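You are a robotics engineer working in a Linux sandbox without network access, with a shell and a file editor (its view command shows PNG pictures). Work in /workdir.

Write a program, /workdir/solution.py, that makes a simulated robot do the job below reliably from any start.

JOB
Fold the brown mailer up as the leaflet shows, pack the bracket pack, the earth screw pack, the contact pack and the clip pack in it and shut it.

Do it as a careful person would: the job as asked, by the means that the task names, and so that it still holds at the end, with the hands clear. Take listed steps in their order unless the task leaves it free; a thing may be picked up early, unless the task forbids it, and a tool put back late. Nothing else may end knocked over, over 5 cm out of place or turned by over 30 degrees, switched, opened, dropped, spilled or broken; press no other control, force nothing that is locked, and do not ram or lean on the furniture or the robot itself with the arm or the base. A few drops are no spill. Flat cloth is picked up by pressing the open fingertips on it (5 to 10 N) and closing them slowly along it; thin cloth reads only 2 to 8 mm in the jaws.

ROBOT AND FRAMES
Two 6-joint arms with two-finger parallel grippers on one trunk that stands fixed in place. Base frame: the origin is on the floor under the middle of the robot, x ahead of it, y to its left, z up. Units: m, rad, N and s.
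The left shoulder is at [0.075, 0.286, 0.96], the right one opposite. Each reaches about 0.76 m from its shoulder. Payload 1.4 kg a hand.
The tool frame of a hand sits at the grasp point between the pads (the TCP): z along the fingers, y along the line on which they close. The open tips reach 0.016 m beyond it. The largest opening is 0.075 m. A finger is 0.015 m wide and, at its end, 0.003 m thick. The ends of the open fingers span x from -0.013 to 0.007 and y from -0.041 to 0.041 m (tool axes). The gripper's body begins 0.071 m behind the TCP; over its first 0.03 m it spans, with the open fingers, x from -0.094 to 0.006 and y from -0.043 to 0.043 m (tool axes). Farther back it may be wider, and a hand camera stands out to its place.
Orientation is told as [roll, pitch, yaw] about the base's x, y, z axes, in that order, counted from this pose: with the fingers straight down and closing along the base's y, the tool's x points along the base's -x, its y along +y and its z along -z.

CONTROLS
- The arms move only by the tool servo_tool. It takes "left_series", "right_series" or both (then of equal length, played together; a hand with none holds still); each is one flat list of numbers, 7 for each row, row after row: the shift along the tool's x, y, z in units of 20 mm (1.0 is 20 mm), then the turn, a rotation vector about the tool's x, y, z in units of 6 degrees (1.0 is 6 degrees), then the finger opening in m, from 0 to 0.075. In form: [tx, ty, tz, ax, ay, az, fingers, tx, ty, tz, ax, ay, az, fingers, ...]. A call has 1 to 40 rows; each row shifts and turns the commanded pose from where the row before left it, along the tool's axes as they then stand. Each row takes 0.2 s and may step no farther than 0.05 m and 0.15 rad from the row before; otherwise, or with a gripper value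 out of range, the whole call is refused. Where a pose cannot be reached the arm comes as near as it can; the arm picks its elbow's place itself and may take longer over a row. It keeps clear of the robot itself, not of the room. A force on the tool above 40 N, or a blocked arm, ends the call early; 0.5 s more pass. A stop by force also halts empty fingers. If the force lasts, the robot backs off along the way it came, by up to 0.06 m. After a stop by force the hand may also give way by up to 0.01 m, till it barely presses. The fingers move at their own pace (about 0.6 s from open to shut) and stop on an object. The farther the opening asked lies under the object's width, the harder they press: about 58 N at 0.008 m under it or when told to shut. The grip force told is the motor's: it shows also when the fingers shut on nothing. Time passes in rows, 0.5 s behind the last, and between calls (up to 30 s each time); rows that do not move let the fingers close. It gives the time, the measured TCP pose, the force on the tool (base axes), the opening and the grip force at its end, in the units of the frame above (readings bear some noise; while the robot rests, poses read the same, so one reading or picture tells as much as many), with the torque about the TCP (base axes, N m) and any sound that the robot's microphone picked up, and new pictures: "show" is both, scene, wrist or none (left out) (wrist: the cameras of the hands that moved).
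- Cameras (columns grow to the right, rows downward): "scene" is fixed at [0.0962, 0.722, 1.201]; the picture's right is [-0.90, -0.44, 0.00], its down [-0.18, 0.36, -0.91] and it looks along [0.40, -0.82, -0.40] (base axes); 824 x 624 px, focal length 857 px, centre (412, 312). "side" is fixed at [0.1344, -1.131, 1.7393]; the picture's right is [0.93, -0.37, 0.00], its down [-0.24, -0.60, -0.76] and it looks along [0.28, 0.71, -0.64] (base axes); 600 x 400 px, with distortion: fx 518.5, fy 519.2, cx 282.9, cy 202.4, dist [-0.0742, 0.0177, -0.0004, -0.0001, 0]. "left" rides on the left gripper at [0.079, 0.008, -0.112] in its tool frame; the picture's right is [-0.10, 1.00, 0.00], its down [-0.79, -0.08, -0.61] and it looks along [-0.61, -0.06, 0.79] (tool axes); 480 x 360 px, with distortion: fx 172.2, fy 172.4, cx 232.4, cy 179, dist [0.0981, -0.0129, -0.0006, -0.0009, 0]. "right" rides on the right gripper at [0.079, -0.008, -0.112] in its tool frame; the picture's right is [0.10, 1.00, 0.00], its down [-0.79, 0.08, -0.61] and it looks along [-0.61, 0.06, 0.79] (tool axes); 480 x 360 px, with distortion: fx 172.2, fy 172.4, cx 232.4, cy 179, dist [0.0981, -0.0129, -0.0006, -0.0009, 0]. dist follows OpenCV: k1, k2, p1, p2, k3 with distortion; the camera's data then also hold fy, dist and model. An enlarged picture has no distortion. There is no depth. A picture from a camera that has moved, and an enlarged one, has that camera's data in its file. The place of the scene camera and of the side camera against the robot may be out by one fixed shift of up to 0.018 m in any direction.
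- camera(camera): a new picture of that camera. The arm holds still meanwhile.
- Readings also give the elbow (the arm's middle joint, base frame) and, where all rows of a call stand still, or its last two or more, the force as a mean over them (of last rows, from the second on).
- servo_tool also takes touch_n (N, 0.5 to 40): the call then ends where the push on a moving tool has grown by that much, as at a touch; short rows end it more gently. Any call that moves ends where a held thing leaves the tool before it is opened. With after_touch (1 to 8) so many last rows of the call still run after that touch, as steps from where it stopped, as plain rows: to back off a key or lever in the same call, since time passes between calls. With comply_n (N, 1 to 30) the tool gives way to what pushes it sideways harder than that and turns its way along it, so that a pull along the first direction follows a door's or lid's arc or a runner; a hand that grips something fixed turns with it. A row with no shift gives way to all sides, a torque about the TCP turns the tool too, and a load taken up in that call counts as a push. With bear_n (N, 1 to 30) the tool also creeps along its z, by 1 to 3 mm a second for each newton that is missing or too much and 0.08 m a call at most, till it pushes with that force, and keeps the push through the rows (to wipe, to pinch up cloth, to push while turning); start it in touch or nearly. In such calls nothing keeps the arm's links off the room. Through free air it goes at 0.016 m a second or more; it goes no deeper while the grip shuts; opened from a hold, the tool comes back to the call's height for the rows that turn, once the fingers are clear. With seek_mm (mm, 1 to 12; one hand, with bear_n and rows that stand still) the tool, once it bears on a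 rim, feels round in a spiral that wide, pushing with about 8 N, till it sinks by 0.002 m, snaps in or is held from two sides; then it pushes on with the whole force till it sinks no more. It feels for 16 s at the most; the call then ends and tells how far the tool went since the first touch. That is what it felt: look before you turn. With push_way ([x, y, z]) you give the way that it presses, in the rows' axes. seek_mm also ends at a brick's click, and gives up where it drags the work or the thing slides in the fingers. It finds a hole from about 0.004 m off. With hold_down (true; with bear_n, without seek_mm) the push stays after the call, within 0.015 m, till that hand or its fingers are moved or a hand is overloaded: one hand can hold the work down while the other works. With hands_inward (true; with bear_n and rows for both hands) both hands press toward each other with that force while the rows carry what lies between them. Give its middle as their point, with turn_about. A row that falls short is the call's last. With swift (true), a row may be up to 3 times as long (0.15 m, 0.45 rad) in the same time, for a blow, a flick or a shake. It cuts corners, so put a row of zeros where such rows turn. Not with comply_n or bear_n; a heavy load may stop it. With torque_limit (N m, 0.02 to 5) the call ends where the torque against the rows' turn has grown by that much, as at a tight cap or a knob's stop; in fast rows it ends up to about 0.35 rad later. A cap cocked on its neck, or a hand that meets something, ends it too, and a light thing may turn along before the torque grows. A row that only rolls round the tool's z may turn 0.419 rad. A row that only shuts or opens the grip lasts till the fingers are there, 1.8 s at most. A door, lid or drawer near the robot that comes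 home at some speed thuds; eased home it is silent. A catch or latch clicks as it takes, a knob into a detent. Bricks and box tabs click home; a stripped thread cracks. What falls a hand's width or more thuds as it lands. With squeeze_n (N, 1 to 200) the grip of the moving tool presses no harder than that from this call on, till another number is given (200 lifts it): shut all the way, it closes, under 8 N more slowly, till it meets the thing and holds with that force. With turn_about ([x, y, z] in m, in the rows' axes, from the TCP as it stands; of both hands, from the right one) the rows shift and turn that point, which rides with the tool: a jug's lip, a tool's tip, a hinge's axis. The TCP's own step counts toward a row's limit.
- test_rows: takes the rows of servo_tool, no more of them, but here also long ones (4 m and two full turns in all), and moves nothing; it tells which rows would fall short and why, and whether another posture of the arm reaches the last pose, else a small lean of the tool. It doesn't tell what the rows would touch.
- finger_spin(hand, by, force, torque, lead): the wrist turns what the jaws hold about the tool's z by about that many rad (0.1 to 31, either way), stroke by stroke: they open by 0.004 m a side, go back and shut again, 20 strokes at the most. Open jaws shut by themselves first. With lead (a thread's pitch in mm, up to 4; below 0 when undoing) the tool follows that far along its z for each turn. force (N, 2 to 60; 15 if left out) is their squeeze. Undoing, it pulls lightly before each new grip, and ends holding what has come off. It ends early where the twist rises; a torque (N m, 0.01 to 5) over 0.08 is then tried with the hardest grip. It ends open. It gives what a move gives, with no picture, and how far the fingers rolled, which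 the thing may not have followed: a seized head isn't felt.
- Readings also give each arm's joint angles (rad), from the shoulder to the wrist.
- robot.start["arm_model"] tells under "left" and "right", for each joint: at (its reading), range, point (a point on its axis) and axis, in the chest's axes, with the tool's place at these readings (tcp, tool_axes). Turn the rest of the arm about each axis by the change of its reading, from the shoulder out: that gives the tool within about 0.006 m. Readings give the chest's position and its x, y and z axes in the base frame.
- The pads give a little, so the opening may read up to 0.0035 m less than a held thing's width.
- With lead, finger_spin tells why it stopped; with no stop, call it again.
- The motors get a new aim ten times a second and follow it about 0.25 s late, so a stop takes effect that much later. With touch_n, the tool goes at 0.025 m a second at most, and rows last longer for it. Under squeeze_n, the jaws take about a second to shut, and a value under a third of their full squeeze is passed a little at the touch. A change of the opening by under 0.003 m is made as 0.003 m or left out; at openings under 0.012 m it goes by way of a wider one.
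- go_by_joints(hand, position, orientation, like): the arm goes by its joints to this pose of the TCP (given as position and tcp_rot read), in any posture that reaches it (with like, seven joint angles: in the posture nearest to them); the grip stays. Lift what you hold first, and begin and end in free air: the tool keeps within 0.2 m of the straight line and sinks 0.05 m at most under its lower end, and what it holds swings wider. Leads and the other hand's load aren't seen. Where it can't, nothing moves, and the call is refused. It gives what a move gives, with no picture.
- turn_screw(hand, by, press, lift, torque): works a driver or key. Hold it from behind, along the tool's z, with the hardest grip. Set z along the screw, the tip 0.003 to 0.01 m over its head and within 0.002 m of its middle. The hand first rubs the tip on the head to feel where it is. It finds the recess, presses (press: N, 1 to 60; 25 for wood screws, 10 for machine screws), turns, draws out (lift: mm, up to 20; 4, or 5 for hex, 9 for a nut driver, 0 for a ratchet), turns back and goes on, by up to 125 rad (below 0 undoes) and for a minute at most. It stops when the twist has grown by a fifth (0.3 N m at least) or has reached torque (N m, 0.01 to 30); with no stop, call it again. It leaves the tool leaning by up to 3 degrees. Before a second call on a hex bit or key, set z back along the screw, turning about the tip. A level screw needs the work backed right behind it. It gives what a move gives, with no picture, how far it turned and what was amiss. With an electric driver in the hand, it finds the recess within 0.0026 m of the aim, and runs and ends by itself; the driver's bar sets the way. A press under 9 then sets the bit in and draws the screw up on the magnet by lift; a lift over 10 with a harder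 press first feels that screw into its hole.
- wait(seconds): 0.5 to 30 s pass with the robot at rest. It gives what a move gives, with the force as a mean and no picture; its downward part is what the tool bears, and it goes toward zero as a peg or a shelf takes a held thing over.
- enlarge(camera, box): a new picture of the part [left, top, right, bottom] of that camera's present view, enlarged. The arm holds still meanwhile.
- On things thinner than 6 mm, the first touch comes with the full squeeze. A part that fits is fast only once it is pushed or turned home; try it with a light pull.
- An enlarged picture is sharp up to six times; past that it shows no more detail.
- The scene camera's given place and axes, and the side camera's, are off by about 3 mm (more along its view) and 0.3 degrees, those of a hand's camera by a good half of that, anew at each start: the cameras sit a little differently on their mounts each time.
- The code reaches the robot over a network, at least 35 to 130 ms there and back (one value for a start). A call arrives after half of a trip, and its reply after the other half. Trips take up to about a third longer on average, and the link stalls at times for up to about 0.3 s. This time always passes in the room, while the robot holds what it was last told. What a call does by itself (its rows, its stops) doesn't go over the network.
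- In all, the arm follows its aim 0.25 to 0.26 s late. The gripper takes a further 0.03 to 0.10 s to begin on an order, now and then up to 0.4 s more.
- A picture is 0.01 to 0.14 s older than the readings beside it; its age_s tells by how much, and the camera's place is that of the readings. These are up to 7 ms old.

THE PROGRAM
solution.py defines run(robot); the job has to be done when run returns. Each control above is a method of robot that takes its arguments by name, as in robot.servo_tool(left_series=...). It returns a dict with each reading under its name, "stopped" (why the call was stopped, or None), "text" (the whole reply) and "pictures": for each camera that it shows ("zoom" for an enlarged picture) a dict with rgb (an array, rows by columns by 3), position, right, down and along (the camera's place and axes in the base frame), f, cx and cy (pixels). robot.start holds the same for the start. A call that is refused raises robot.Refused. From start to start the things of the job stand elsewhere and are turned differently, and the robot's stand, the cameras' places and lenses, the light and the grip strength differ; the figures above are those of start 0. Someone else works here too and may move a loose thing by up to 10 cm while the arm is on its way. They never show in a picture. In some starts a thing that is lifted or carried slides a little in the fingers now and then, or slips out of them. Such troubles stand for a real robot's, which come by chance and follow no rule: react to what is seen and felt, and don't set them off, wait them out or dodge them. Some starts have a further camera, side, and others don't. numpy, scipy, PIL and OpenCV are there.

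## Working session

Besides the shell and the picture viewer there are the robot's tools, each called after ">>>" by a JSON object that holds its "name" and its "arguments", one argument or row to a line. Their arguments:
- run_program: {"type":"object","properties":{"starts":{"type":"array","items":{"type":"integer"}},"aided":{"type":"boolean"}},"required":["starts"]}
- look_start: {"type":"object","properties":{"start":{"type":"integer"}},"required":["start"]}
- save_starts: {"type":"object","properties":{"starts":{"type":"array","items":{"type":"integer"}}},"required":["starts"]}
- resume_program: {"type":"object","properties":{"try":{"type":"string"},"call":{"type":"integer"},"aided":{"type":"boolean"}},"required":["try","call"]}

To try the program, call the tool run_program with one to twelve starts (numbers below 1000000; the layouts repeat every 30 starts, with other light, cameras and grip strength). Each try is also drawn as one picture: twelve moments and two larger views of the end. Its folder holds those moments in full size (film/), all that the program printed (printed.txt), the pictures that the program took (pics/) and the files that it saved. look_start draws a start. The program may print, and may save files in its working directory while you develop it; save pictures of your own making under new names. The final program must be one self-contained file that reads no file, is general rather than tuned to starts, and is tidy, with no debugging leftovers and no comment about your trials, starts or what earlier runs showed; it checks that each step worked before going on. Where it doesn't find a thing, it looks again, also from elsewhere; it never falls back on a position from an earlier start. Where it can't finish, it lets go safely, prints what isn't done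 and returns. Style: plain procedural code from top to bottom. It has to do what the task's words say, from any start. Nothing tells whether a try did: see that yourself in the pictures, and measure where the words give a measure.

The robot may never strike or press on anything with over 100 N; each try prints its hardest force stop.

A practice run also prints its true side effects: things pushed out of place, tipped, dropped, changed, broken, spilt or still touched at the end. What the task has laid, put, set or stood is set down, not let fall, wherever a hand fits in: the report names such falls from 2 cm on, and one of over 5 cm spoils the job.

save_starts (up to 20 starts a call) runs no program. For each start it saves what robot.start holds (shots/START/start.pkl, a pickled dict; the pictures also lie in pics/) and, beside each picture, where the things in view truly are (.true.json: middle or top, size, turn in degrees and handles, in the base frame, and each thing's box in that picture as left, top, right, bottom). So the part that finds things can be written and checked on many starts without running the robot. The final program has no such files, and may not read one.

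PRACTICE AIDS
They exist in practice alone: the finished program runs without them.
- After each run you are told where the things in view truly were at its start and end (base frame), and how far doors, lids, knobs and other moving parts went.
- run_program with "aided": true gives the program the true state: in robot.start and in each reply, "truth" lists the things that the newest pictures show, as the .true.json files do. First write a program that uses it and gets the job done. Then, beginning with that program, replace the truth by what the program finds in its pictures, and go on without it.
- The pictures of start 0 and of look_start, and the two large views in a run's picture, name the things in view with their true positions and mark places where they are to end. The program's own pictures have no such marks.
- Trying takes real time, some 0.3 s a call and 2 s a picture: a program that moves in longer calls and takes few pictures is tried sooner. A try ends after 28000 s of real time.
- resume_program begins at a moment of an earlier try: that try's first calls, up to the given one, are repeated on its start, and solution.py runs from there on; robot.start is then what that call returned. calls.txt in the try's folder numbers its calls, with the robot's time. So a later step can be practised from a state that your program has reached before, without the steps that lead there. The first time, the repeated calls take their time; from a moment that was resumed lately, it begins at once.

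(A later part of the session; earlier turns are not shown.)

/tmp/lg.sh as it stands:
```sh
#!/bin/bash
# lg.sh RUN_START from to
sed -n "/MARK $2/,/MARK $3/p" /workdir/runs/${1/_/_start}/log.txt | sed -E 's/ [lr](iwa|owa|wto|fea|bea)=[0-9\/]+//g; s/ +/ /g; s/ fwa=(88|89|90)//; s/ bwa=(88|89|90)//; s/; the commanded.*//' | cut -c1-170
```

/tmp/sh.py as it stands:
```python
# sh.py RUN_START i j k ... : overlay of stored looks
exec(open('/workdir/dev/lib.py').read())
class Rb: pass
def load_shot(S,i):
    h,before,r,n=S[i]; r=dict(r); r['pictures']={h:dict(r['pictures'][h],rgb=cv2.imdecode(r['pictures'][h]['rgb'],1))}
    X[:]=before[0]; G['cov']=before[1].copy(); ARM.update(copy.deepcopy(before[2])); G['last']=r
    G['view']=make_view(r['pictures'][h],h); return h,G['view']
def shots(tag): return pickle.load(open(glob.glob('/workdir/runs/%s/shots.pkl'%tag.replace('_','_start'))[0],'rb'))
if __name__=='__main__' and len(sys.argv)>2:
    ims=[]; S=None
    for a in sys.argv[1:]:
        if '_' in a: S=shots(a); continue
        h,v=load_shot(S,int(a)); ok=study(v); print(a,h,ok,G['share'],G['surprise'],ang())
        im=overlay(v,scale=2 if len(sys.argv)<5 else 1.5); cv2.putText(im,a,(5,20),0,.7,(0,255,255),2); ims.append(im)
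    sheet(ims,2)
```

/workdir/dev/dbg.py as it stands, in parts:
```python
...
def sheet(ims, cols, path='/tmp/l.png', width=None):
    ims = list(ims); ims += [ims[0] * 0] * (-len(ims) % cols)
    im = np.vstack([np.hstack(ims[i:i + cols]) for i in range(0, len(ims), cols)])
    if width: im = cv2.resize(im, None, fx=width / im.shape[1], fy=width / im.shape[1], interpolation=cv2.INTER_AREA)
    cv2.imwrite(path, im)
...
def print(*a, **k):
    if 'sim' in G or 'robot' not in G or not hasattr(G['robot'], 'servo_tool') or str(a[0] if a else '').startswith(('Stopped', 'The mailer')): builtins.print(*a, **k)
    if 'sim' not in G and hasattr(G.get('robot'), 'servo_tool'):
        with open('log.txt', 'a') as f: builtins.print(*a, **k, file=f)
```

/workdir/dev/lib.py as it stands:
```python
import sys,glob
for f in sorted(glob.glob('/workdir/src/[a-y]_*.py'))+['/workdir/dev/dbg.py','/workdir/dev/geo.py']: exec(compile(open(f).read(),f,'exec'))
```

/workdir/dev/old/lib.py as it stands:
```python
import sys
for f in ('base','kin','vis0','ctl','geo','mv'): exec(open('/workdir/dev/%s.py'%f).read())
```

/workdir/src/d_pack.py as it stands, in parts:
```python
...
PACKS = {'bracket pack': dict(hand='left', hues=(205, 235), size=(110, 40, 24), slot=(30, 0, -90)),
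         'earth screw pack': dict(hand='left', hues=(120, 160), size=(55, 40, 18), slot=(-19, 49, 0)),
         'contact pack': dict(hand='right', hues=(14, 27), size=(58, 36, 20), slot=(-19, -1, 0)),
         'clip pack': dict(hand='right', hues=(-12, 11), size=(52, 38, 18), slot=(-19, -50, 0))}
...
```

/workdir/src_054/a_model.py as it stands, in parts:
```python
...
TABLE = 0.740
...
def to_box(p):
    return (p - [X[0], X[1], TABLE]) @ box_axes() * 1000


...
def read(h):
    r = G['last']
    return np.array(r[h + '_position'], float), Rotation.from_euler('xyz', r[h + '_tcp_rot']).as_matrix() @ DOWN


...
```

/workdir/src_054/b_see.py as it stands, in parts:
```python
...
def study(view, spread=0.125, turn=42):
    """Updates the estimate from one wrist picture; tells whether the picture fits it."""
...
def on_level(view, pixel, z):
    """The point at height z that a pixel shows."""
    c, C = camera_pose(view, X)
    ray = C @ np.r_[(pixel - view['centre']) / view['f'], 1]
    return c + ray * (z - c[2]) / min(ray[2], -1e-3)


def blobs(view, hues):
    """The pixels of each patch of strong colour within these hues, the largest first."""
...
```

```bash
cd /workdir && grep -B1 -h 'packed clip pack True' runs/058_start{15,37}/log.txt | grep look | cut -c1-60; grep -B1 -h 'packed earth' runs/058_start22/log.txt | grep look | cut -c1-60; /tmp/lg.sh 058_37 fold_tuck pack_all | grep -vE 'look|packed' | head -40
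```

```text
 look#72 r OK 0.81 1 moved [0.1 0.3 0.1] err [-3.  6.  1.] 
 look#68 r OK 0.83 1 moved [-0.1 -0.1  0.1] err [-3. -2. -0.
 look#59 l OK 0.80 1 moved [0.4 0.1 0. ] err [0. 1. 0.] lwto
 look#61 l OK 0.83 0 moved [-0.3  0.3 -0.7] err [0. 1. 0.] l
MARK fold_tuck 397 t=706 li=-12 tfl=53 | 421 -1 0 a5 t0
 pack bracket pack 1.01 [ 0.334 0.458 180.272] err [-3. -2.] 0
bracket pack (180, -12, 0) 1.01 [ 0.0038 -0.0023 0.2722] l [-63.9 471.3 101.1] e [-2 2 -1] w60.0 | 421 -1 0 a5 t0 
lifted l [-42.8 465. 43. ] e [ 1 -1 -1] w39.0 | 421 -1 0 a5 t0 
down l [32.3 -0.8 24.8] e [ 2 -1 3] w39.0 li=-12 | 421 -1 0 a5 t0 TIGHT l3:0.45
 pack earth screw pack 1.01 [ 0.377 0.343 -32.28 ] err [-2. -2.] -0
earth screw pack (0, -22, 0) 1.01 [ 0.0068 -0.0095 -0.0498] l [-35.7 373.8 92.4] e [0 0 0] w60.0 | 421 -1 0 a5 t0 
lifted l [-11.9 345.9 38.1] e [-2 -2 -1] w39.5 | 421 -1 0 a5 t0 
down l [-3.8 31.6 59. ] e [ 15 -17 51] w39.3 li=-12 tfl=53 | 461 -90 0 a10 t0 
 pack earth screw pack 1.01 [ 0.423 0.042 10.85 ] err [-4. 1.] -5
 pack earth screw pack 1.01 [ 0.423 0.038 17.013] err [-4. -3.] 1
earth screw pack (270, -40, 12) 1.01 [ 0.0005 -0.0042 6.1637] l [ 1.6 175.8 74.4] e [-4 4 -8] w75.0 li=-12 tfl=53 | 452 -83 0 a16 t0 
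lifted l [ 9.8 117.1 44.1] e [-2 -4 2] w55.3 li=-12 tfl=53 | 454 -93 0 a16 t0 
down l [ 99.1 404.3 14.1] e [ 4 -7 6] w55.3 | 454 -93 0 a16 t0 
 pack earth screw pack 1.01 [ 0.425 0.341 176.317] err [-3. -1.] -1
earth screw pack (180, -22, 0) 1.01 [ 0.005 0.0008 -3.6831] l [ 74.1 420.2 87.7] e [ 5 1 -4] w60.0 | 454 -93 0 a16 t0 
lifted l [ 94.1 411.9 35.5] e [-5 1 -3] w39.3 | 454 -93 0 a16 t0 
down l [-17.3 43.3 12. ] e [ 2 -5 4] w39.3 li=-12 | 450 -88 0 a14 t0 
 pack contact pack 1.01 [ 0.442 -0.398 122.875] err [-7. -4.] 1
contact pack (180, -22, 0) 1.01 [-0.008 -0.0044 2.427 ] r [-68. 274.8 93.5] e [-1 0 0] w56.0 li=-12 | 446 -85 0 a13 t0 TIGHT l4:0.12
lifted r [-68.7 302.5 37.8] e [-1 0 -3] w35.5 li=-12 | 446 -85 0 a13 t0 
down r [-20.6 0.9 13.4] e [-1 0 4] w35.2 | 446 -85 0 a13 t0 
MARK pack_all 506 t=908 li=-12 tfl=53 | 446 -85 0 a13 t0
```

```bash
cd /workdir && cat > /tmp/pk.py <<'EOF'
import sys; A=sys.argv[1:]; sys.argv=sys.argv[:1]
exec(open('/tmp/sh.py').read())
ims=[]
for a in A:
    if '_' in a: S=shots(a); continue
    h,v=load_shot(S,int(a)); study(v)
    im=np.clip(v['rgb'][...,::-1]*230,0,255).astype(np.uint8); im=cv2.resize(im,None,fx=1.5,fy=1.5,interpolation=cv2.INTER_CUBIC)
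    for n,c in zip(PACKS,((255,0,0),(0,255,0),(0,255,255),(255,0,255))):
        for p in blobs(v,PACKS[n]['hues']):
            hull=cv2.convexHull((p*1.5).astype(np.int32)); cv2.polylines(im,[hull],True,c,1)
            hs=v['hsv'][p[:,1],p[:,0]]; print(a,n,len(p),to_box(on_level(v,p.mean(0),TABLE+.018)).round(),np.median(hs,0).round(2))
    ims.append(im)
sheet(ims,2)
EOF
python /tmp/pk.py 058_15 72 058_37 68 058_22 61 59
```

```text
72 bracket pack 799 [32. -4. 18.] [223.67   0.45   0.64]
72 earth screw pack 144 [-20.  38.  18.] [139.5    0.37   0.51]
72 contact pack 507 [-23.  -6.  18.] [22.    0.52  0.65]
72 clip pack 14 [ 9. -3. 18.] [8.18 0.46 0.37]
68 bracket pack 729 [31. -7. 18.] [223.18   0.42   0.72]
68 earth screw pack 185 [-21.  44.  18.] [139.22   0.31   0.58]
68 contact pack 480 [-22.  -4.  18.] [22.77  0.52  0.72]
68 clip pack 435 [  50. -275.   18.] [2.39 0.55 1.07]
68 clip pack 14 [10.  2. 18.] [7.   0.47 0.3 ]
61 bracket pack 860 [32.  3. 18.] [222.21   0.38   0.84]
61 contact pack 313 [ -38. -353.   18.] [21.64  0.34  0.89]
59 bracket pack 853 [32.  3. 18.] [222.69   0.37   0.83]
59 contact pack 330 [ -36. -353.   18.] [21.47  0.33  0.93]
```

View /tmp/l.png

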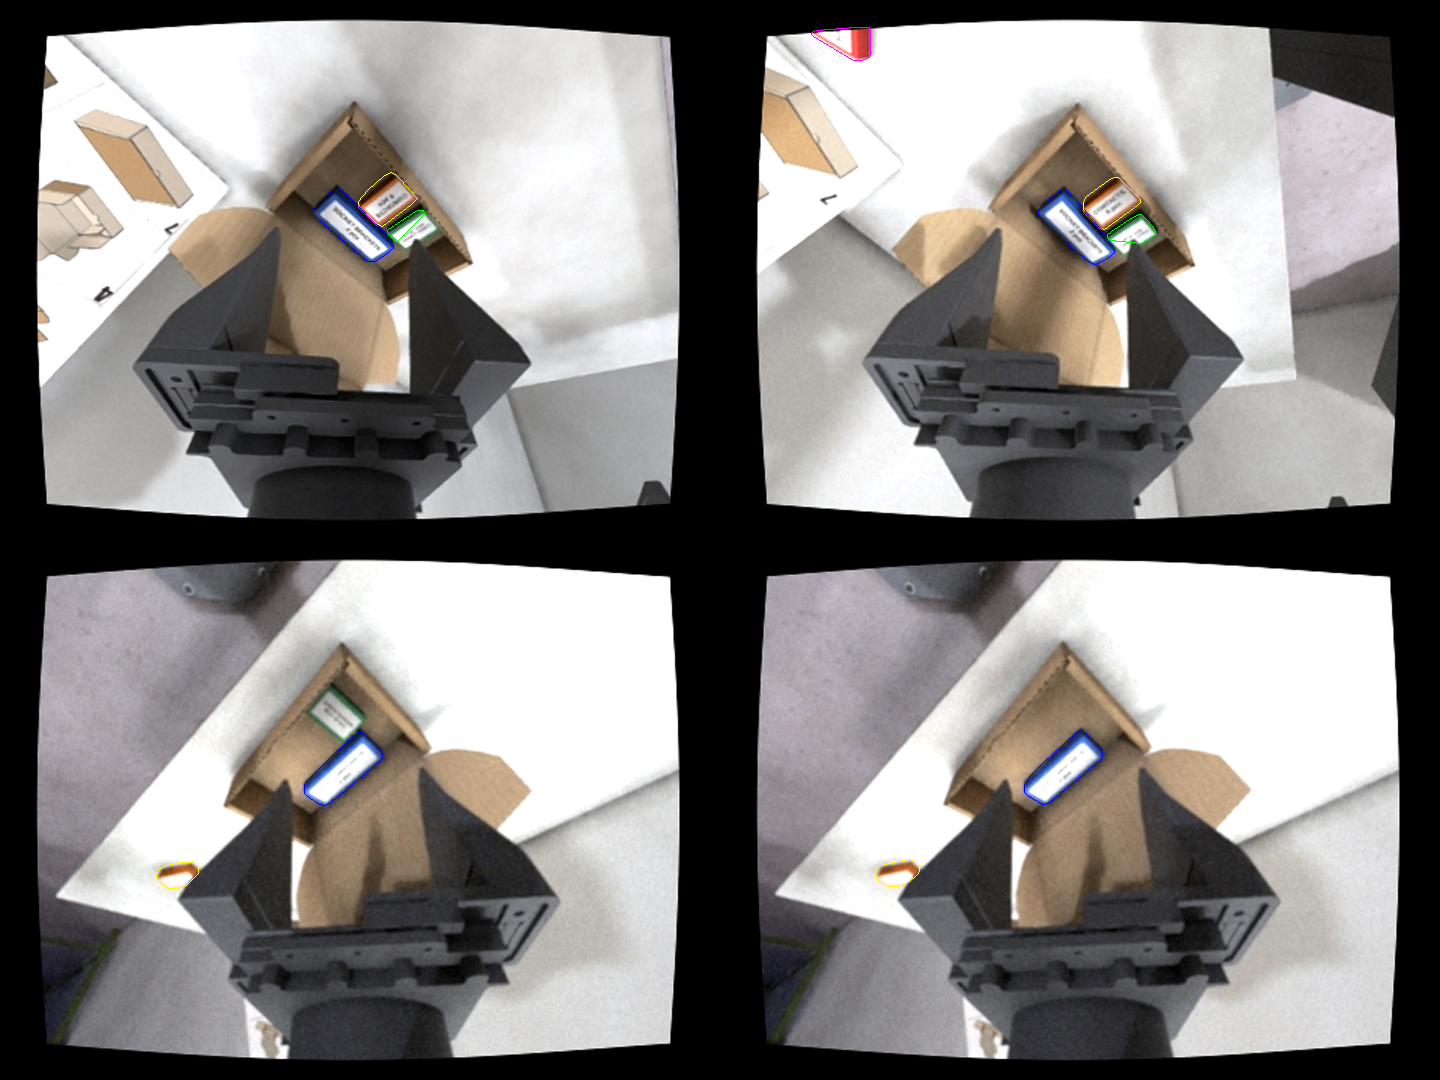

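```bash
cd /workdir && wc -l src/*.py
```

```text
  229 src/a_model.py
  341 src/b_see.py
  240 src/c_move.py
  288 src/d_pack.py
  551 src/e_fold.py
  154 src/f_lid.py
   37 src/g_run.py
 1840 total
```

```bash
cd /workdir && cat src/a_model.py
```

```text
import cv2
import numpy as np
from scipy.optimize import least_squares
from scipy.spatial.distance import cdist
from scipy.spatial.transform import Rotation

HANDS = ('left', 'right')
SIDE = {'left': 1, 'right': -1}
OTHER = {'left': 'right', 'right': 'left'}
DOWN = np.diag([-1.0, 1.0, -1.0])
TABLE = 0.740
TABLE_DEPTH = 0.55
OPEN = 0.075
G = {}
ARM = {}


class Stuck(Exception):
    """A step could not be done."""


# ---------------------------------------------------------------- geometry

def cos(deg):
    return np.cos(np.radians(deg))


def sin(deg):
    return np.sin(np.radians(deg))


def expr(v):
    return cv2.Rodrigues(np.asarray(v, float))[0]


def logr(R):
    return Rotation.from_matrix(R).as_rotvec()


def rx(deg):
    return expr([np.radians(deg), 0, 0])


def ry(deg):
    return expr([0, np.radians(deg), 0])


def rz(deg):
    return expr([0, 0, np.radians(deg)])


def wrapped(deg, period=360):
    return (deg + period / 2) % period - period / 2


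def square(M):
    u, _, v = np.linalg.svd(np.array(M, float).T)
    return u @ v


# ---------------------------------------------------------------- the mailer
# Box frame, in mm: origin under the middle of the base, x towards the lid, y to the left.

def rect(x0, x1, y0, y1):
    return [(x0, y0), (x1, y0), (x1, y1), (x0, y1)]


def die_cut():
    """Each panel of the flat blank: parent, point and axis of its crease, outline."""
    tuck = [(244.2, 87), (282, 87), (293, 84), (301, 76), (304, 65)]
    cut = {'base': (None, (0, 0), (0, 0, 1), rect(-61.5, 61.5, -103.2, 103.2)),
           'front wall': ('base', (-61.5, 0), (0, 1, 0), rect(-124.6, -61.5, -100, 100)),
           'back wall': ('base', (61.5, 0), (0, -1, 0), rect(61.5, 124.6, -100, 100)),
           'lid': ('back wall', (124.6, 0), (0, -1, 0), rect(124.6, 244.2, -92.3, 92.3)),
           'tuck flap': ('lid', (244.2, 0), (0, -1, 0), tuck + [(x, -y) for x, y in tuck[::-1]])}
    ear = [(65.5, 100), (122.8, 100), (121, 134), (107.5, 156.8), (69, 156.8), (65.5, 153)]
    wing = [(127, 92.2), (131, 106), (141, 120), (158, 133.5), (180, 146), (220.5, 146), (238.5, 92.2)]
    for h, g in SIDE.items():
        for name, parent, y0, outline in (
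                ('front ear', 'front wall', 100, [(-x, y) for x, y in ear]),
                ('back ear', 'back wall', 100, ear),
                ('outer wall', 'base', 103.2, rect(-63.5, 63.5, 103.2, 166.3)),
                ('wall top', h + ' outer wall', 166.3, rect(-59.5, 59.5, 166.3, 173)),
                ('inner wall', h + ' wall top', 173, [(-59.5, 173), (59.5, 173), (56, 233.5), (-56, 233.5)]),
                ('lid wing', 'lid', 92.2, wing)):
            cut[h + ' ' + name] = (parent, (0, g * y0), (g, 0, 0), [(x, g * y) for x, y in outline])
    return cut


PANELS = die_cut()

# The estimate X (covariance G['cov']): the base's x, y and yaw, the angle of each crease, and for each
# arm its joint offsets, its shift, its camera's mount and the slack left at its latest picture.
BOX = [0, 1, 2]
CREASE = {name: 2 + i for i, name in enumerate(PANELS) if i}
FIRST = {h: 19 + 21 * i for i, h in enumerate(HANDS)}
ARM_SIGMA = np.repeat([0.035, 0.035, 0.012, 0.0012, 0.003, 0.0006, 0.002], 3)
X = np.zeros(61)


def frames(x):
    """For each panel the rotation and shift that take its flat mid-plane (m) to the base frame."""
    out = {'base': (expr([0, 0, x[2]]), np.array([x[0], x[1], TABLE + 0.0015]))}
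    for name, i in CREASE.items():
        parent, point, axis, _ = PANELS[name]
        R, t = out[parent]
        Q, c = expr(np.multiply(axis, x[i])), np.array([*point, 0]) / 1000
        out[name] = R @ Q, t + R @ (c - Q @ c)
    return out


def angle(name):
    return np.degrees(X[CREASE[name]])


def box_axes():
    return expr([0, 0, X[2]])


def to_world(xyz):
    return np.array([X[0], X[1], TABLE]) + box_axes() @ xyz / 1000


def to_box(p):
    return (p - [X[0], X[1], TABLE]) @ box_axes() * 1000


# ---------------------------------------------------------------- the arms

JOINTS = [0, 1, 3, 4, 5, 6]
STIFFNESS = np.array([80, 80, 80, 10, 10, 10.0])
LAG = np.array([8, 27, 16, 24, 21, 15]) * 1e-3
PLAY = np.array([3, 2, 1, 3, 2.5, 3]) * 1e-3


def load_arms(start):
    chest = np.array(start['chest position'])
    for h in HANDS:
        m = start['arm_model'][h]
        axis = np.array(m['axis'])[JOINTS]
        ARM[h] = dict(at=np.array(m['at'])[JOINTS], range=np.array(m['range'])[JOINTS],
                      point=np.array(m['point'])[JOINTS] + chest, tcp=np.array(m['tcp']) + chest,
                      axis=axis / np.linalg.norm(axis, axis=1)[:, None], R=square(m['tool_axes']))


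def fk(h, q, more=False):
    """Tool pose at these joint angles; with more, also the Jacobian and the joints' places."""
    a = ARM[h]
    R, t, axes, points = np.eye(3), np.zeros(3), [], []
    for w, c, d in zip(a['axis'], a['point'], q - a['at']):
        axes.append(R @ w)
        points.append(R @ c + t)
        Q = expr(w * d)
        R, t = R @ Q, t + R @ (c - Q @ c)
    p = R @ a['tcp'] + t
    if not more:
        return p, R @ a['R']
    axes, points = np.array(axes), np.array(points)
    return p, R @ a['R'], np.vstack([np.cross(axes, p - points).T, axes.T]), points


def ik(h, p, R, q, spare=0.0):
    """Joint angles near q for a tool pose, keeping spare rad off the joints' ends, and how far they fall short."""
    low, high = ARM[h]['range'].T + spare * np.array([[1, 1, 5, 1, 1, 1], [-1] * 6])
    q = np.clip(q, low, high)
    for _ in range(60):
        p0, R0, J, _ = fk(h, q, True)
        e = np.r_[p - p0, 0.1 * logr(R @ R0.T)]
        J[3:] *= 0.1
        pull = J.T @ e
        J[:, ((q <= low) & (pull < 0)) | ((q >= high) & (pull > 0))] = 0
        d = np.linalg.solve(J.T @ J + (1e-6 + 0.01 * e @ e) * np.eye(6), J.T @ e)
        q = np.clip(q + d / max(1, np.abs(d).max() / 0.3), low, high)
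        if np.abs(d).max() < 2e-5:
            break
    return q, np.linalg.norm(e)


def read(h):
    r = G['last']
    return np.array(r[h + '_position'], float), Rotation.from_euler('xyz', r[h + '_tcp_rot']).as_matrix() @ DOWN


def motor(h):
    return ik(h, *read(h), np.array(G['last'][h + '_joint angles'])[JOINTS])[0]


def opening(h):
    return min(OPEN, G['last'][h + '_gripper_width'])


def true_pose(h, q, x=X):
    """Where the tool really is at these motor angles."""
    e = x[FIRST[h]:]
    p, R = fk(h, q + e[:6] - PLAY * ARM[h]['way'])
    return p + e[6:9] + e[15:18], expr(e[18:21]) @ R


def motor_for(h, p, R, q):
    e = X[FIRST[h]:]
    slack = e[:6] - PLAY * ARM[h]['way']
    q, short = ik(h, p - e[6:9] - e[15:18], expr(-e[18:21]) @ R, q + slack, 0.07)
    return q - slack, short


def where(h):
    return true_pose(h, motor(h))


def aim(h):
    return true_pose(h, ARM[h]['q'])


def call(name, **args):
    reply = getattr(G['robot'], name)(**args)
    G['last'].update(reply)
    G['clicks'] = G.get('clicks', 0) + sum(line.count('click') for line in reply['text'].splitlines() if 'heard' in line)
    return reply


def begin(robot):
    G.update(robot=robot, last=dict(robot.start))
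    load_arms(robot.start)
    X[:] = 0
    X[0] = 0.4
    G['cov'] = np.diag(np.r_[0.1, 0.1, 1.0, [0.003] * 16, ARM_SIGMA, ARM_SIGMA] ** 2)
    for h, a in ARM.items():
        a.update(cmd=read(h), sure=False, q=motor(h), home=motor(h), way=np.zeros(6), bias=np.zeros(6), lag=LAG, load=np.zeros(6), push=np.zeros(4),
                 w=min(OPEN, robot.start[h + '_gripper_width']))
```

```bash
cd /workdir && cat src/b_see.py
```

```text
# ---------------------------------------------------------------- seeing

REACHES = (30, 22, 15, 10, 6, 4, 3, 3)
FINGER = [[(x, y, z) for x in (-9, 6) for y in (-2, 6) for z in (17,)] + [(x, y, -12) for x in (-30, 7) for y in (-2, 12)],
          [(x, y, -12) for x in (-30, 7) for y in (-2, 12)] + [(x, y, -47) for x in (-60, 8) for y in (-2, 27)],
          [(x, y, -47) for x in (-60, 8) for y in (-2, 27)] + [(x, y, -72) for x in (-96, 8) for y in (-40, 32)]]


def project(view, points):
    """Pixels of points given in the camera's own axes."""
    return points[..., :2] / np.maximum(points[..., 2:], 0.005) * view['f'] + view['centre']


def fill(mask, pixels):
    hull = cv2.convexHull(np.clip(pixels, -4000, 4000).astype(np.float32))
    cv2.fillConvexPoly(mask, np.round(hull * 4).astype(np.int32), 1, shift=2)


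def sample(image, pixels):
    flat = pixels.reshape(-1, pixels.shape[-2], 2).astype(np.float32)
    return cv2.remap(image.astype(np.float32), flat[..., 0], flat[..., 1], cv2.INTER_LINEAR).reshape(pixels.shape[:-1])


def camera_pose(view, x):
    h = view['hand']
    p, R = true_pose(h, view['q'], x)
    e = x[FIRST[h]:]
    return p + R @ (view['mount'][0] + e[9:12]), R @ view['mount'][1] @ expr(e[12:15])


def robot_mask(view):
    """The pixels that the robot's own hands and forearms may cover."""
    mask = np.zeros(view['rgb'].shape[:2], np.uint8)
    c, C = camera_pose(view, X)
    ball = np.array([(x, y, z) for x in (-1, 0, 1) for y in (-1, 0, 1) for z in (-1, 0, 1) if x or y or z])
    ball = ball / np.linalg.norm(ball, axis=1)[:, None]
    for h in HANDS:
        q = motor(h)
        p, R = true_pose(h, q)
        half = 500 * G['last'][h + '_gripper_width']
        parts = [p + np.add(piece, (0, half, 0)) * (1, g, 1) / 1000 @ R.T for piece in FINGER for g in (1, -1)]
        parts.append(p + np.array([(x, y, z) for x in (-96, 10) for y in (-50, 50) for z in (-70, -112)]) / 1000 @ R.T)
        if h != view['hand']:
            joints = fk(h, q, True)[3]
            wrist, lens = p + R @ (-0.044, 0, -0.17), p + R @ (0.086, 0, -0.12)
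            for a, b, r in ((wrist, lens, 0.03), (wrist, joints[3], 0.07), (joints[3], joints[2], 0.06), (joints[2], joints[1], 0.06)):
                parts.append(np.vstack([a + r * ball, b + r * ball]))
        for part in parts:
            inside = (part - c) @ C
            if (inside[:, 2] > 0.005).sum() > 2:
                fill(mask, project(view, inside[inside[:, 2] > 0.005]))
    return mask


def make_view(pic, h):
    """A picture without distortion or colour cast, with a map of what is card (+1) and what is not (-1)."""
    f, centre = np.array([pic['f'], pic.get('fy') or pic['f']]), np.array([pic['cx'], pic['cy']]) - 0.5
    lens = np.array([[f[0], 0, centre[0]], [0, f[1], centre[1]], [0, 0, 1]])
    rgb = cv2.undistort(pic['rgb'].astype(np.float32) + 0.01, lens, np.array(pic.get('dist', np.zeros(5))))
    blank = np.pad(rgb[1:-1, 1:-1, 0] == 0, 1, constant_values=True)
    some = rgb[::3, ::3].reshape(-1, 3)
    total = some.sum(1) + 1
    warmth = (some[:, 0] - some[:, 2]) / total
    white = (total > np.percentile(total, 55)) & (some.max(1) < 250)
    white &= warmth < np.percentile(warmth[white], 8) + 0.04
    rgb /= np.median(some[white], 0)
    p, R = read(h)
    mount = (pic['position'] - p) @ R, R.T @ square([pic['right'], pic['down'], pic['along']])
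    view = dict(rgb=rgb, f=f, centre=centre, hand=h, q=motor(h), mount=mount)
    view['hidden'] = cv2.dilate(robot_mask(view) | blank, np.ones((5, 5), np.uint8)) > 0
    smooth = cv2.GaussianBlur(rgb, (0, 0), 0.8)
    light = smooth.mean(2)
    warmth = (smooth[..., 0] - smooth[..., 2]) / (light + 0.05)
    card = np.clip((warmth - 0.25) / 0.1, -1, 1)
    card[(light < 0.12) | (warmth > 1.15) | (view['hidden'] & (card < 0.9))] = 0
    gy, gx = np.gradient(np.log(light + 0.05))
    view.update(card=card, brown=rgb[..., 0] - rgb[..., 2], hsv=cv2.cvtColor(smooth, cv2.COLOR_RGB2HSV),
                slopes=[cv2.GaussianBlur(g, (0, 0), 1.0) for g in (gx * gx, gx * gy, gy * gy)])
    return view


def outline_points():
    """Points along the cut edges and creases: panel number, place, tangent and outward normal (m)."""
    rows = []
    for k, (_, _, _, outline) in enumerate(PANELS.values()):
        corners = np.array(outline, float)
        for a, b in zip(corners, np.roll(corners, -1, 0)):
            length = np.linalg.norm(b - a)
            t = (b - a) / length
            n = np.array([t[1], -t[0]])
            n *= np.sign(n @ (a - corners.mean(0)))
            count = max(1, int(length / 5))
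            rows += [(k, *(a + t * (2 + (length - 4) * (i + 0.5) / count)) / 1000, 0, *t, 0, *n, 0) for i in range(count)]
    rows = np.array(rows)
    return rows[:, 0].astype(int), rows[:, 1:4], rows[:, 4:7], rows[:, 7:]


def inner_points():
    """Points spread over the panels: panel number and place (m)."""
    grid = np.array([(x, y, 0) for x in range(-117, 305, 18) for y in range(-225, 235, 18)]) / 1000
    panel, index = np.nonzero([(grid @ normals.T < offsets).all(1) for normals, offsets in BOUNDS])
    return panel, grid[index]


EDGE_PANEL, EDGE_POINT, EDGE_ALONG, EDGE_OUT = outline_points()
BOUNDS = [(EDGE_OUT[EDGE_PANEL == k], (EDGE_OUT * EDGE_POINT).sum(1)[EDGE_PANEL == k]) for k in range(len(PANELS))]
INNER_PANEL, INNER_POINT = inner_points()
SLABS = [np.array([(x, y, z) for x, y in p[3] for z in (-1.5, 1.5)]) / 1000 for p in PANELS.values()]


def panels_in(view, x):
    """Rotation and shift of each panel in the camera's axes."""
    c, C = camera_pose(view, x)
    poses = frames(x).values()
    return np.array([C.T @ R for R, _ in poses]), np.array([(t - c) @ C for _, t in poses])


def silhouette(view, x):
    mask = np.zeros(view['card'].shape, np.uint8)
    for slab, R, t in zip(SLABS, *panels_in(view, x)):
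        points = slab @ R.T + t
        if points[:, 2].max() > 0.02:
            fill(mask, project(view, points))
    return mask


def placed(R, t, panel, points):
    return np.einsum('nij,nj->ni', R[panel], points) + t[panel]


def edge_pixels(view, x, panel, points):
    inside = placed(*panels_in(view, x), panel, points)
    return project(view, inside), inside[:, 2]


def find_edges(view, x, reach):
    """Where the mailer's silhouette is seen, within reach pixels of where x puts it."""
    R, t = panels_in(view, x)
    facing = -np.sign((R[:, :, 2] * t).sum(1))
    points = EDGE_POINT + np.outer(facing[EDGE_PANEL], (0, 0, 0.0015))
    uv, depth = edge_pixels(view, x, EDGE_PANEL, points)
    along, out = (edge_pixels(view, x, EDGE_PANEL, points + 0.001 * d)[0] - uv for d in (EDGE_ALONG, EDGE_OUT))
    normal = along[:, ::-1] * (1, -1) / (np.linalg.norm(along, axis=1)[:, None] + 1e-9)
    normal *= np.sign((normal * out).sum(1))[:, None]
    steps = np.arange(-reach - 4, reach + 4.1, 0.5)
    line = uv[:, None] + steps[:, None] * normal[:, None]
    model = sample(silhouette(view, x), uv[:, None] + np.array([-2, 4, 7])[:, None] * normal[:, None])
    expected = (depth > 0.03) & (model[:, 0] > 0.5) & (model[:, 1:].max(1) < 0.5)
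    card, brown = sample(view['card'], line), sample(view['brown'], line)
    span = max(6, reach)
    sums = np.cumsum(np.pad(card, ((0, 0), (span + 1, span))), 1)
    n = len(steps)
    split = (2 * sums[:, span:span + n] - sums[:, :n] - sums[:, 2 * span:2 * span + n]) / (2 * span)
    i = np.arange(len(uv))
    j = 8 + (split - 0.1 * (steps / reach) ** 2)[:, 8:-8].argmax(1)
    near = j[:, None] + np.arange(-6, 4)
    drop = brown[i[:, None], near - 2] - brown[i[:, None], near + 2]
    weight = np.maximum(drop - 0.5 * drop.max(1)[:, None], 0) + 1e-9
    offset = (steps[near] * weight).sum(1) / weight.sum(1)
    clear = sample(view['hidden'], line)[i[:, None], j[:, None] + np.arange(-2, 8)].max(1) < 0.5
    found = expected & clear & (split[i, j] > 0.6)
    expected &= np.abs(card[:, n // 2 - 8:n // 2 + 9]).mean(1) > 0.6
    return EDGE_PANEL[found], points[found], normal[found], (uv + offset[:, None] * normal)[found], expected.sum()


def fit(view, x, reaches):
    """Refines x on the silhouette. Gives x, its covariance and the share of the visible outline that it explains."""
    h = view['hand']
    free = list(range(19)) + list(range(FIRST[h], FIRST[h] + 21))
    prior = np.linalg.inv(G['cov'])
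    x = x.copy()
    for reach in reaches:
        panel, points, normal, target, expected = find_edges(view, x, reach)
        if len(panel) < 12:
            return x, G['cov'], 0
        miss = ((edge_pixels(view, x, panel, points)[0] - target) * normal).sum(1)
        J = np.zeros((len(miss), len(x)))
        for k in free:
            nudged = x.copy()
            nudged[k] += 1e-5
            J[:, k] = (((edge_pixels(view, nudged, panel, points)[0] - target) * normal).sum(1) - miss) / 1e-5
        step = np.zeros(len(x))
        for scale in (1.0, 0.5, 0.3, 0.3):
            weight = 1 / (1 + ((miss + J @ step) / (scale * reach)) ** 2) ** 2 / (0.4 * reach) ** 2
            H = prior + J.T @ (J * weight[:, None])
            step = np.linalg.solve(H, prior @ (X - x) - J.T @ (weight * miss))
        x += step
    return x, np.linalg.inv(H), (np.abs(miss + J @ step) < 1.5).sum() / max(expected, len(miss), 60)


def forget(indices, sigma, value=None):
    """Drops what is known of these parts of the estimate."""
    G['cov'][indices, :] = G['cov'][:, indices] = 0
    G['cov'][indices, indices] = np.square(sigma)
    if value is not None:
        X[indices] = value


def disturb(mm, deg):
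    G['cov'][BOX, BOX] += np.square([mm / 1000, mm / 1000, np.radians(deg)])


def expect(name, deg, sigma):
    forget([CREASE[name]], np.radians(sigma), np.radians(deg))


def covered(points, R, t):
    """Which of these points (in the camera's axes) lie behind a panel."""
    hidden = np.zeros(len(points), bool)
    for (normals, offsets), axes, origin in zip(BOUNDS, R, t):
        eye, local = -origin @ axes, (points - origin) @ axes
        beyond = np.flatnonzero(local[:, 2] * np.sign(eye[2]) < -0.002)
        hit = eye + (local[beyond] - eye) * (eye[2] / (eye[2] - local[beyond, 2:]))
        hidden[beyond] |= (hit @ normals.T < offsets).all(1)
    return hidden


def evidence(view, x):
    """How well the picture bears out x: card within its silhouette and contrast across its visible edges."""
    R, t = panels_in(view, x)
    points = placed(R, t, EDGE_PANEL, EDGE_POINT)
    uv = project(view, points)
    du, dv = (project(view, placed(R, t, EDGE_PANEL, EDGE_POINT + 0.005 * EDGE_ALONG)) - uv).T
    a, b, c = (sample(slope, uv) for slope in view['slopes'])
    length = np.hypot(du, dv) + 1e-9
    across, along = a * dv * dv - 2 * b * du * dv + c * du * du, a * du * du + 2 * b * du * dv + c * dv * dv
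    contrast = np.sqrt(np.maximum(across - along / 2, 0)) / length
    visible = ~covered(points, R, t) & (points[:, 2] > 0.03) & (sample(~view['hidden'], uv) > 0.5)
    edges = ((contrast / (contrast + 0.04) - 0.4) * np.minimum(length, 8))[visible].sum()
    return edges + 0.06 * view['card'][silhouette(view, x) > 0].sum()


def scan(view, x, name):
    """Tries a crease at all angles, and puts the one that the picture bears out into x and into the estimate."""
    i, degs, scores = CREASE[name], np.arange(-30, 130, 2.0), []
    for deg in degs:
        x[i] = np.radians(deg)
        scores.append(evidence(view, x) - 3 * np.log1p((x[i] - X[i]) ** 2 / G['cov'][i, i]))
    weights = np.exp((scores - max(scores)) / 1.5) * (np.abs(degs - degs[np.argmax(scores)]) < 15)
    best = np.average(degs, weights=weights)
    expect(name, best, np.hypot(1.5, np.average((degs - best) ** 2, weights=weights) ** 0.5))
    x[i] = X[i]


def search(view, spread, turn):
    """Looks for the mailer up to spread (m) and turn (degrees) from where it was, and makes that the estimate."""
    c, C = camera_pose(view, X)
    R, t = panels_in(view, X)
    points = placed(R, t, INNER_PANEL, INNER_POINT)
    weight = ~covered(points, R, t) * np.abs((R[INNER_PANEL, :, 2] * points).sum(1)) / np.linalg.norm(points, axis=1)
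    points = points @ C.T + c - (X[0], X[1], 0)
    steps = np.arange(-spread, spread + 0.001, 0.0125)
    places = np.array([(X[0] + dx, X[1] + dy, 0) for dx in steps for dy in steps])
    tries = []
    for deg in np.arange(-turn, turn + 1, 6):
        scores = sample(view['card'], project(view, (points @ rz(deg).T + places[:, None] - c) @ C)) @ weight
        tries.append((scores.max(), *places[scores.argmax(), :2], X[2] + np.radians(deg)))
    forget(BOX, (0.05, 0.05, 0.2))
    fits = []
    for _, *place in sorted(tries, reverse=True)[:5]:
        X[BOX] = place
        fits.append(fit(view, X, REACHES)[0])
    X[BOX] = max(fits, key=lambda x: evidence(view, x))[BOX]
    X[2] = (X[2] + np.pi) % (2 * np.pi) - np.pi


def study(view, spread=0.125, turn=42):
    """Updates the estimate from one wrist picture; tells whether the picture fits it."""
    slack = list(range(FIRST[view['hand']] + 15, FIRST[view['hand']] + 21))
    forget(slack, ARM_SIGMA[15:], 0)
    before = X.copy(), G['cov'].copy()
    doubtful = [name for name, i in CREASE.items() if G['cov'][i, i] > np.radians(3.5) ** 2]
    for afresh in (False, True)[:1 + (spread > 0)]:
        if afresh:
            search(view, spread, turn)
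        x, cov, share = fit(view, X, REACHES)
        if doubtful:
            for name in doubtful:
                scan(view, x, name)
            x, cov, share = fit(view, x, REACHES[3:])
        surprise = (x - X) @ np.linalg.solve(G['cov'], x - X)
        G['share'], G['surprise'] = share, surprise  # dev
        if share > 0.6 and surprise < 150:
            X[:], G['cov'] = x, cov
            return True
        X[:], G['cov'] = before[0], before[1].copy()
    return False


def look(h, **search_range):
    G['view'] = make_view(call('camera', camera=h)['pictures'][h], h)
    return study(G['view'], **search_range)


def table_front(view):
    """The x of the table's front edge, where its neutral top ends against the reddish floor."""
    c, C = camera_pose(view, X)
    xs, ys = np.arange(0.14, 0.38, 0.004), np.arange(-0.5, 0.5, 0.005)
    uv = project(view, (np.array([[(x, y, TABLE) for y in ys] for x in xs]) - c) @ C)
    red, green, blue = (np.log(sample(view['rgb'][..., i], uv) + 0.02) for i in range(3))
    bare = (sample(~view['hidden'], uv) > 0.99) & (sample(view['hsv'][..., 1], uv) < 0.25)
    floor = np.clip((red + blue) / 2 - green - 0.02, -0.02, 0.02) * bare
    return xs[np.cumsum(floor.sum(1)).argmax()]


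def on_level(view, pixel, z):
    """The point at height z that a pixel shows."""
    c, C = camera_pose(view, X)
    ray = C @ np.r_[(pixel - view['centre']) / view['f'], 1]
    return c + ray * (z - c[2]) / min(ray[2], -1e-3)


def blobs(view, hues):
    """The pixels of each patch of strong colour within these hues, the largest first."""
    hue, strength, light = view['hsv'].transpose(2, 0, 1)
    mask = ((hue - hues[0]) % 360 < hues[1] - hues[0]) & ((strength > 0.3) | (strength * light > 0.09)) & (light > 0.08)
    count, labels = cv2.connectedComponents(cv2.dilate(mask.astype(np.uint8), np.ones((3, 3), np.uint8)))
    cores = np.bincount(labels[mask & (strength > (0.55 if 0 < hues[0] < 90 else 0.42))], minlength=count)
    return [np.argwhere(mask & (labels == k))[:, ::-1] for k in np.argsort(-cores)[:3] if cores[k] > 8]


def fit_block(view, pixels, size):
    """Fits a block of this size (mm), lying on the table, into a patch's outline.

    Gives its x, y and yaw (degrees), the misfit (pixels) and the share of the outline that nothing hides."""
    c, C = camera_pose(view, X)
    ways = np.array([(cos(deg), sin(deg)) for deg in range(0, 360, 10)])
    extent = pixels @ ways.T
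    clear = sample(~view['hidden'], pixels[extent.argmax(0)] + ways) > 0.99
    corners = np.array([(x, y, z) for x in (-0.5, 0.5) for y in (-0.5, 0.5) for z in (0, 1)]) * size / 1000

    def miss(place):
        uv = project(view, (corners @ rz(place[2]).T + (*place[:2], TABLE) - c) @ C)
        beyond = (uv @ ways.T).max(0) - extent.max(0) - 0.3
        return np.where(clear | (beyond < 0), beyond, 0.05 * beyond)

    x, y, _ = on_level(view, pixels.mean(0), TABLE + size[2] / 2000)
    best = min((least_squares(miss, (x, y, yaw), x_scale=(0.01, 0.01, 20)) for yaw in (10, 55, 100, 145)), key=lambda r: r.cost)
    return best.x, np.sqrt(np.mean(best.fun ** 2)), clear.mean()
```

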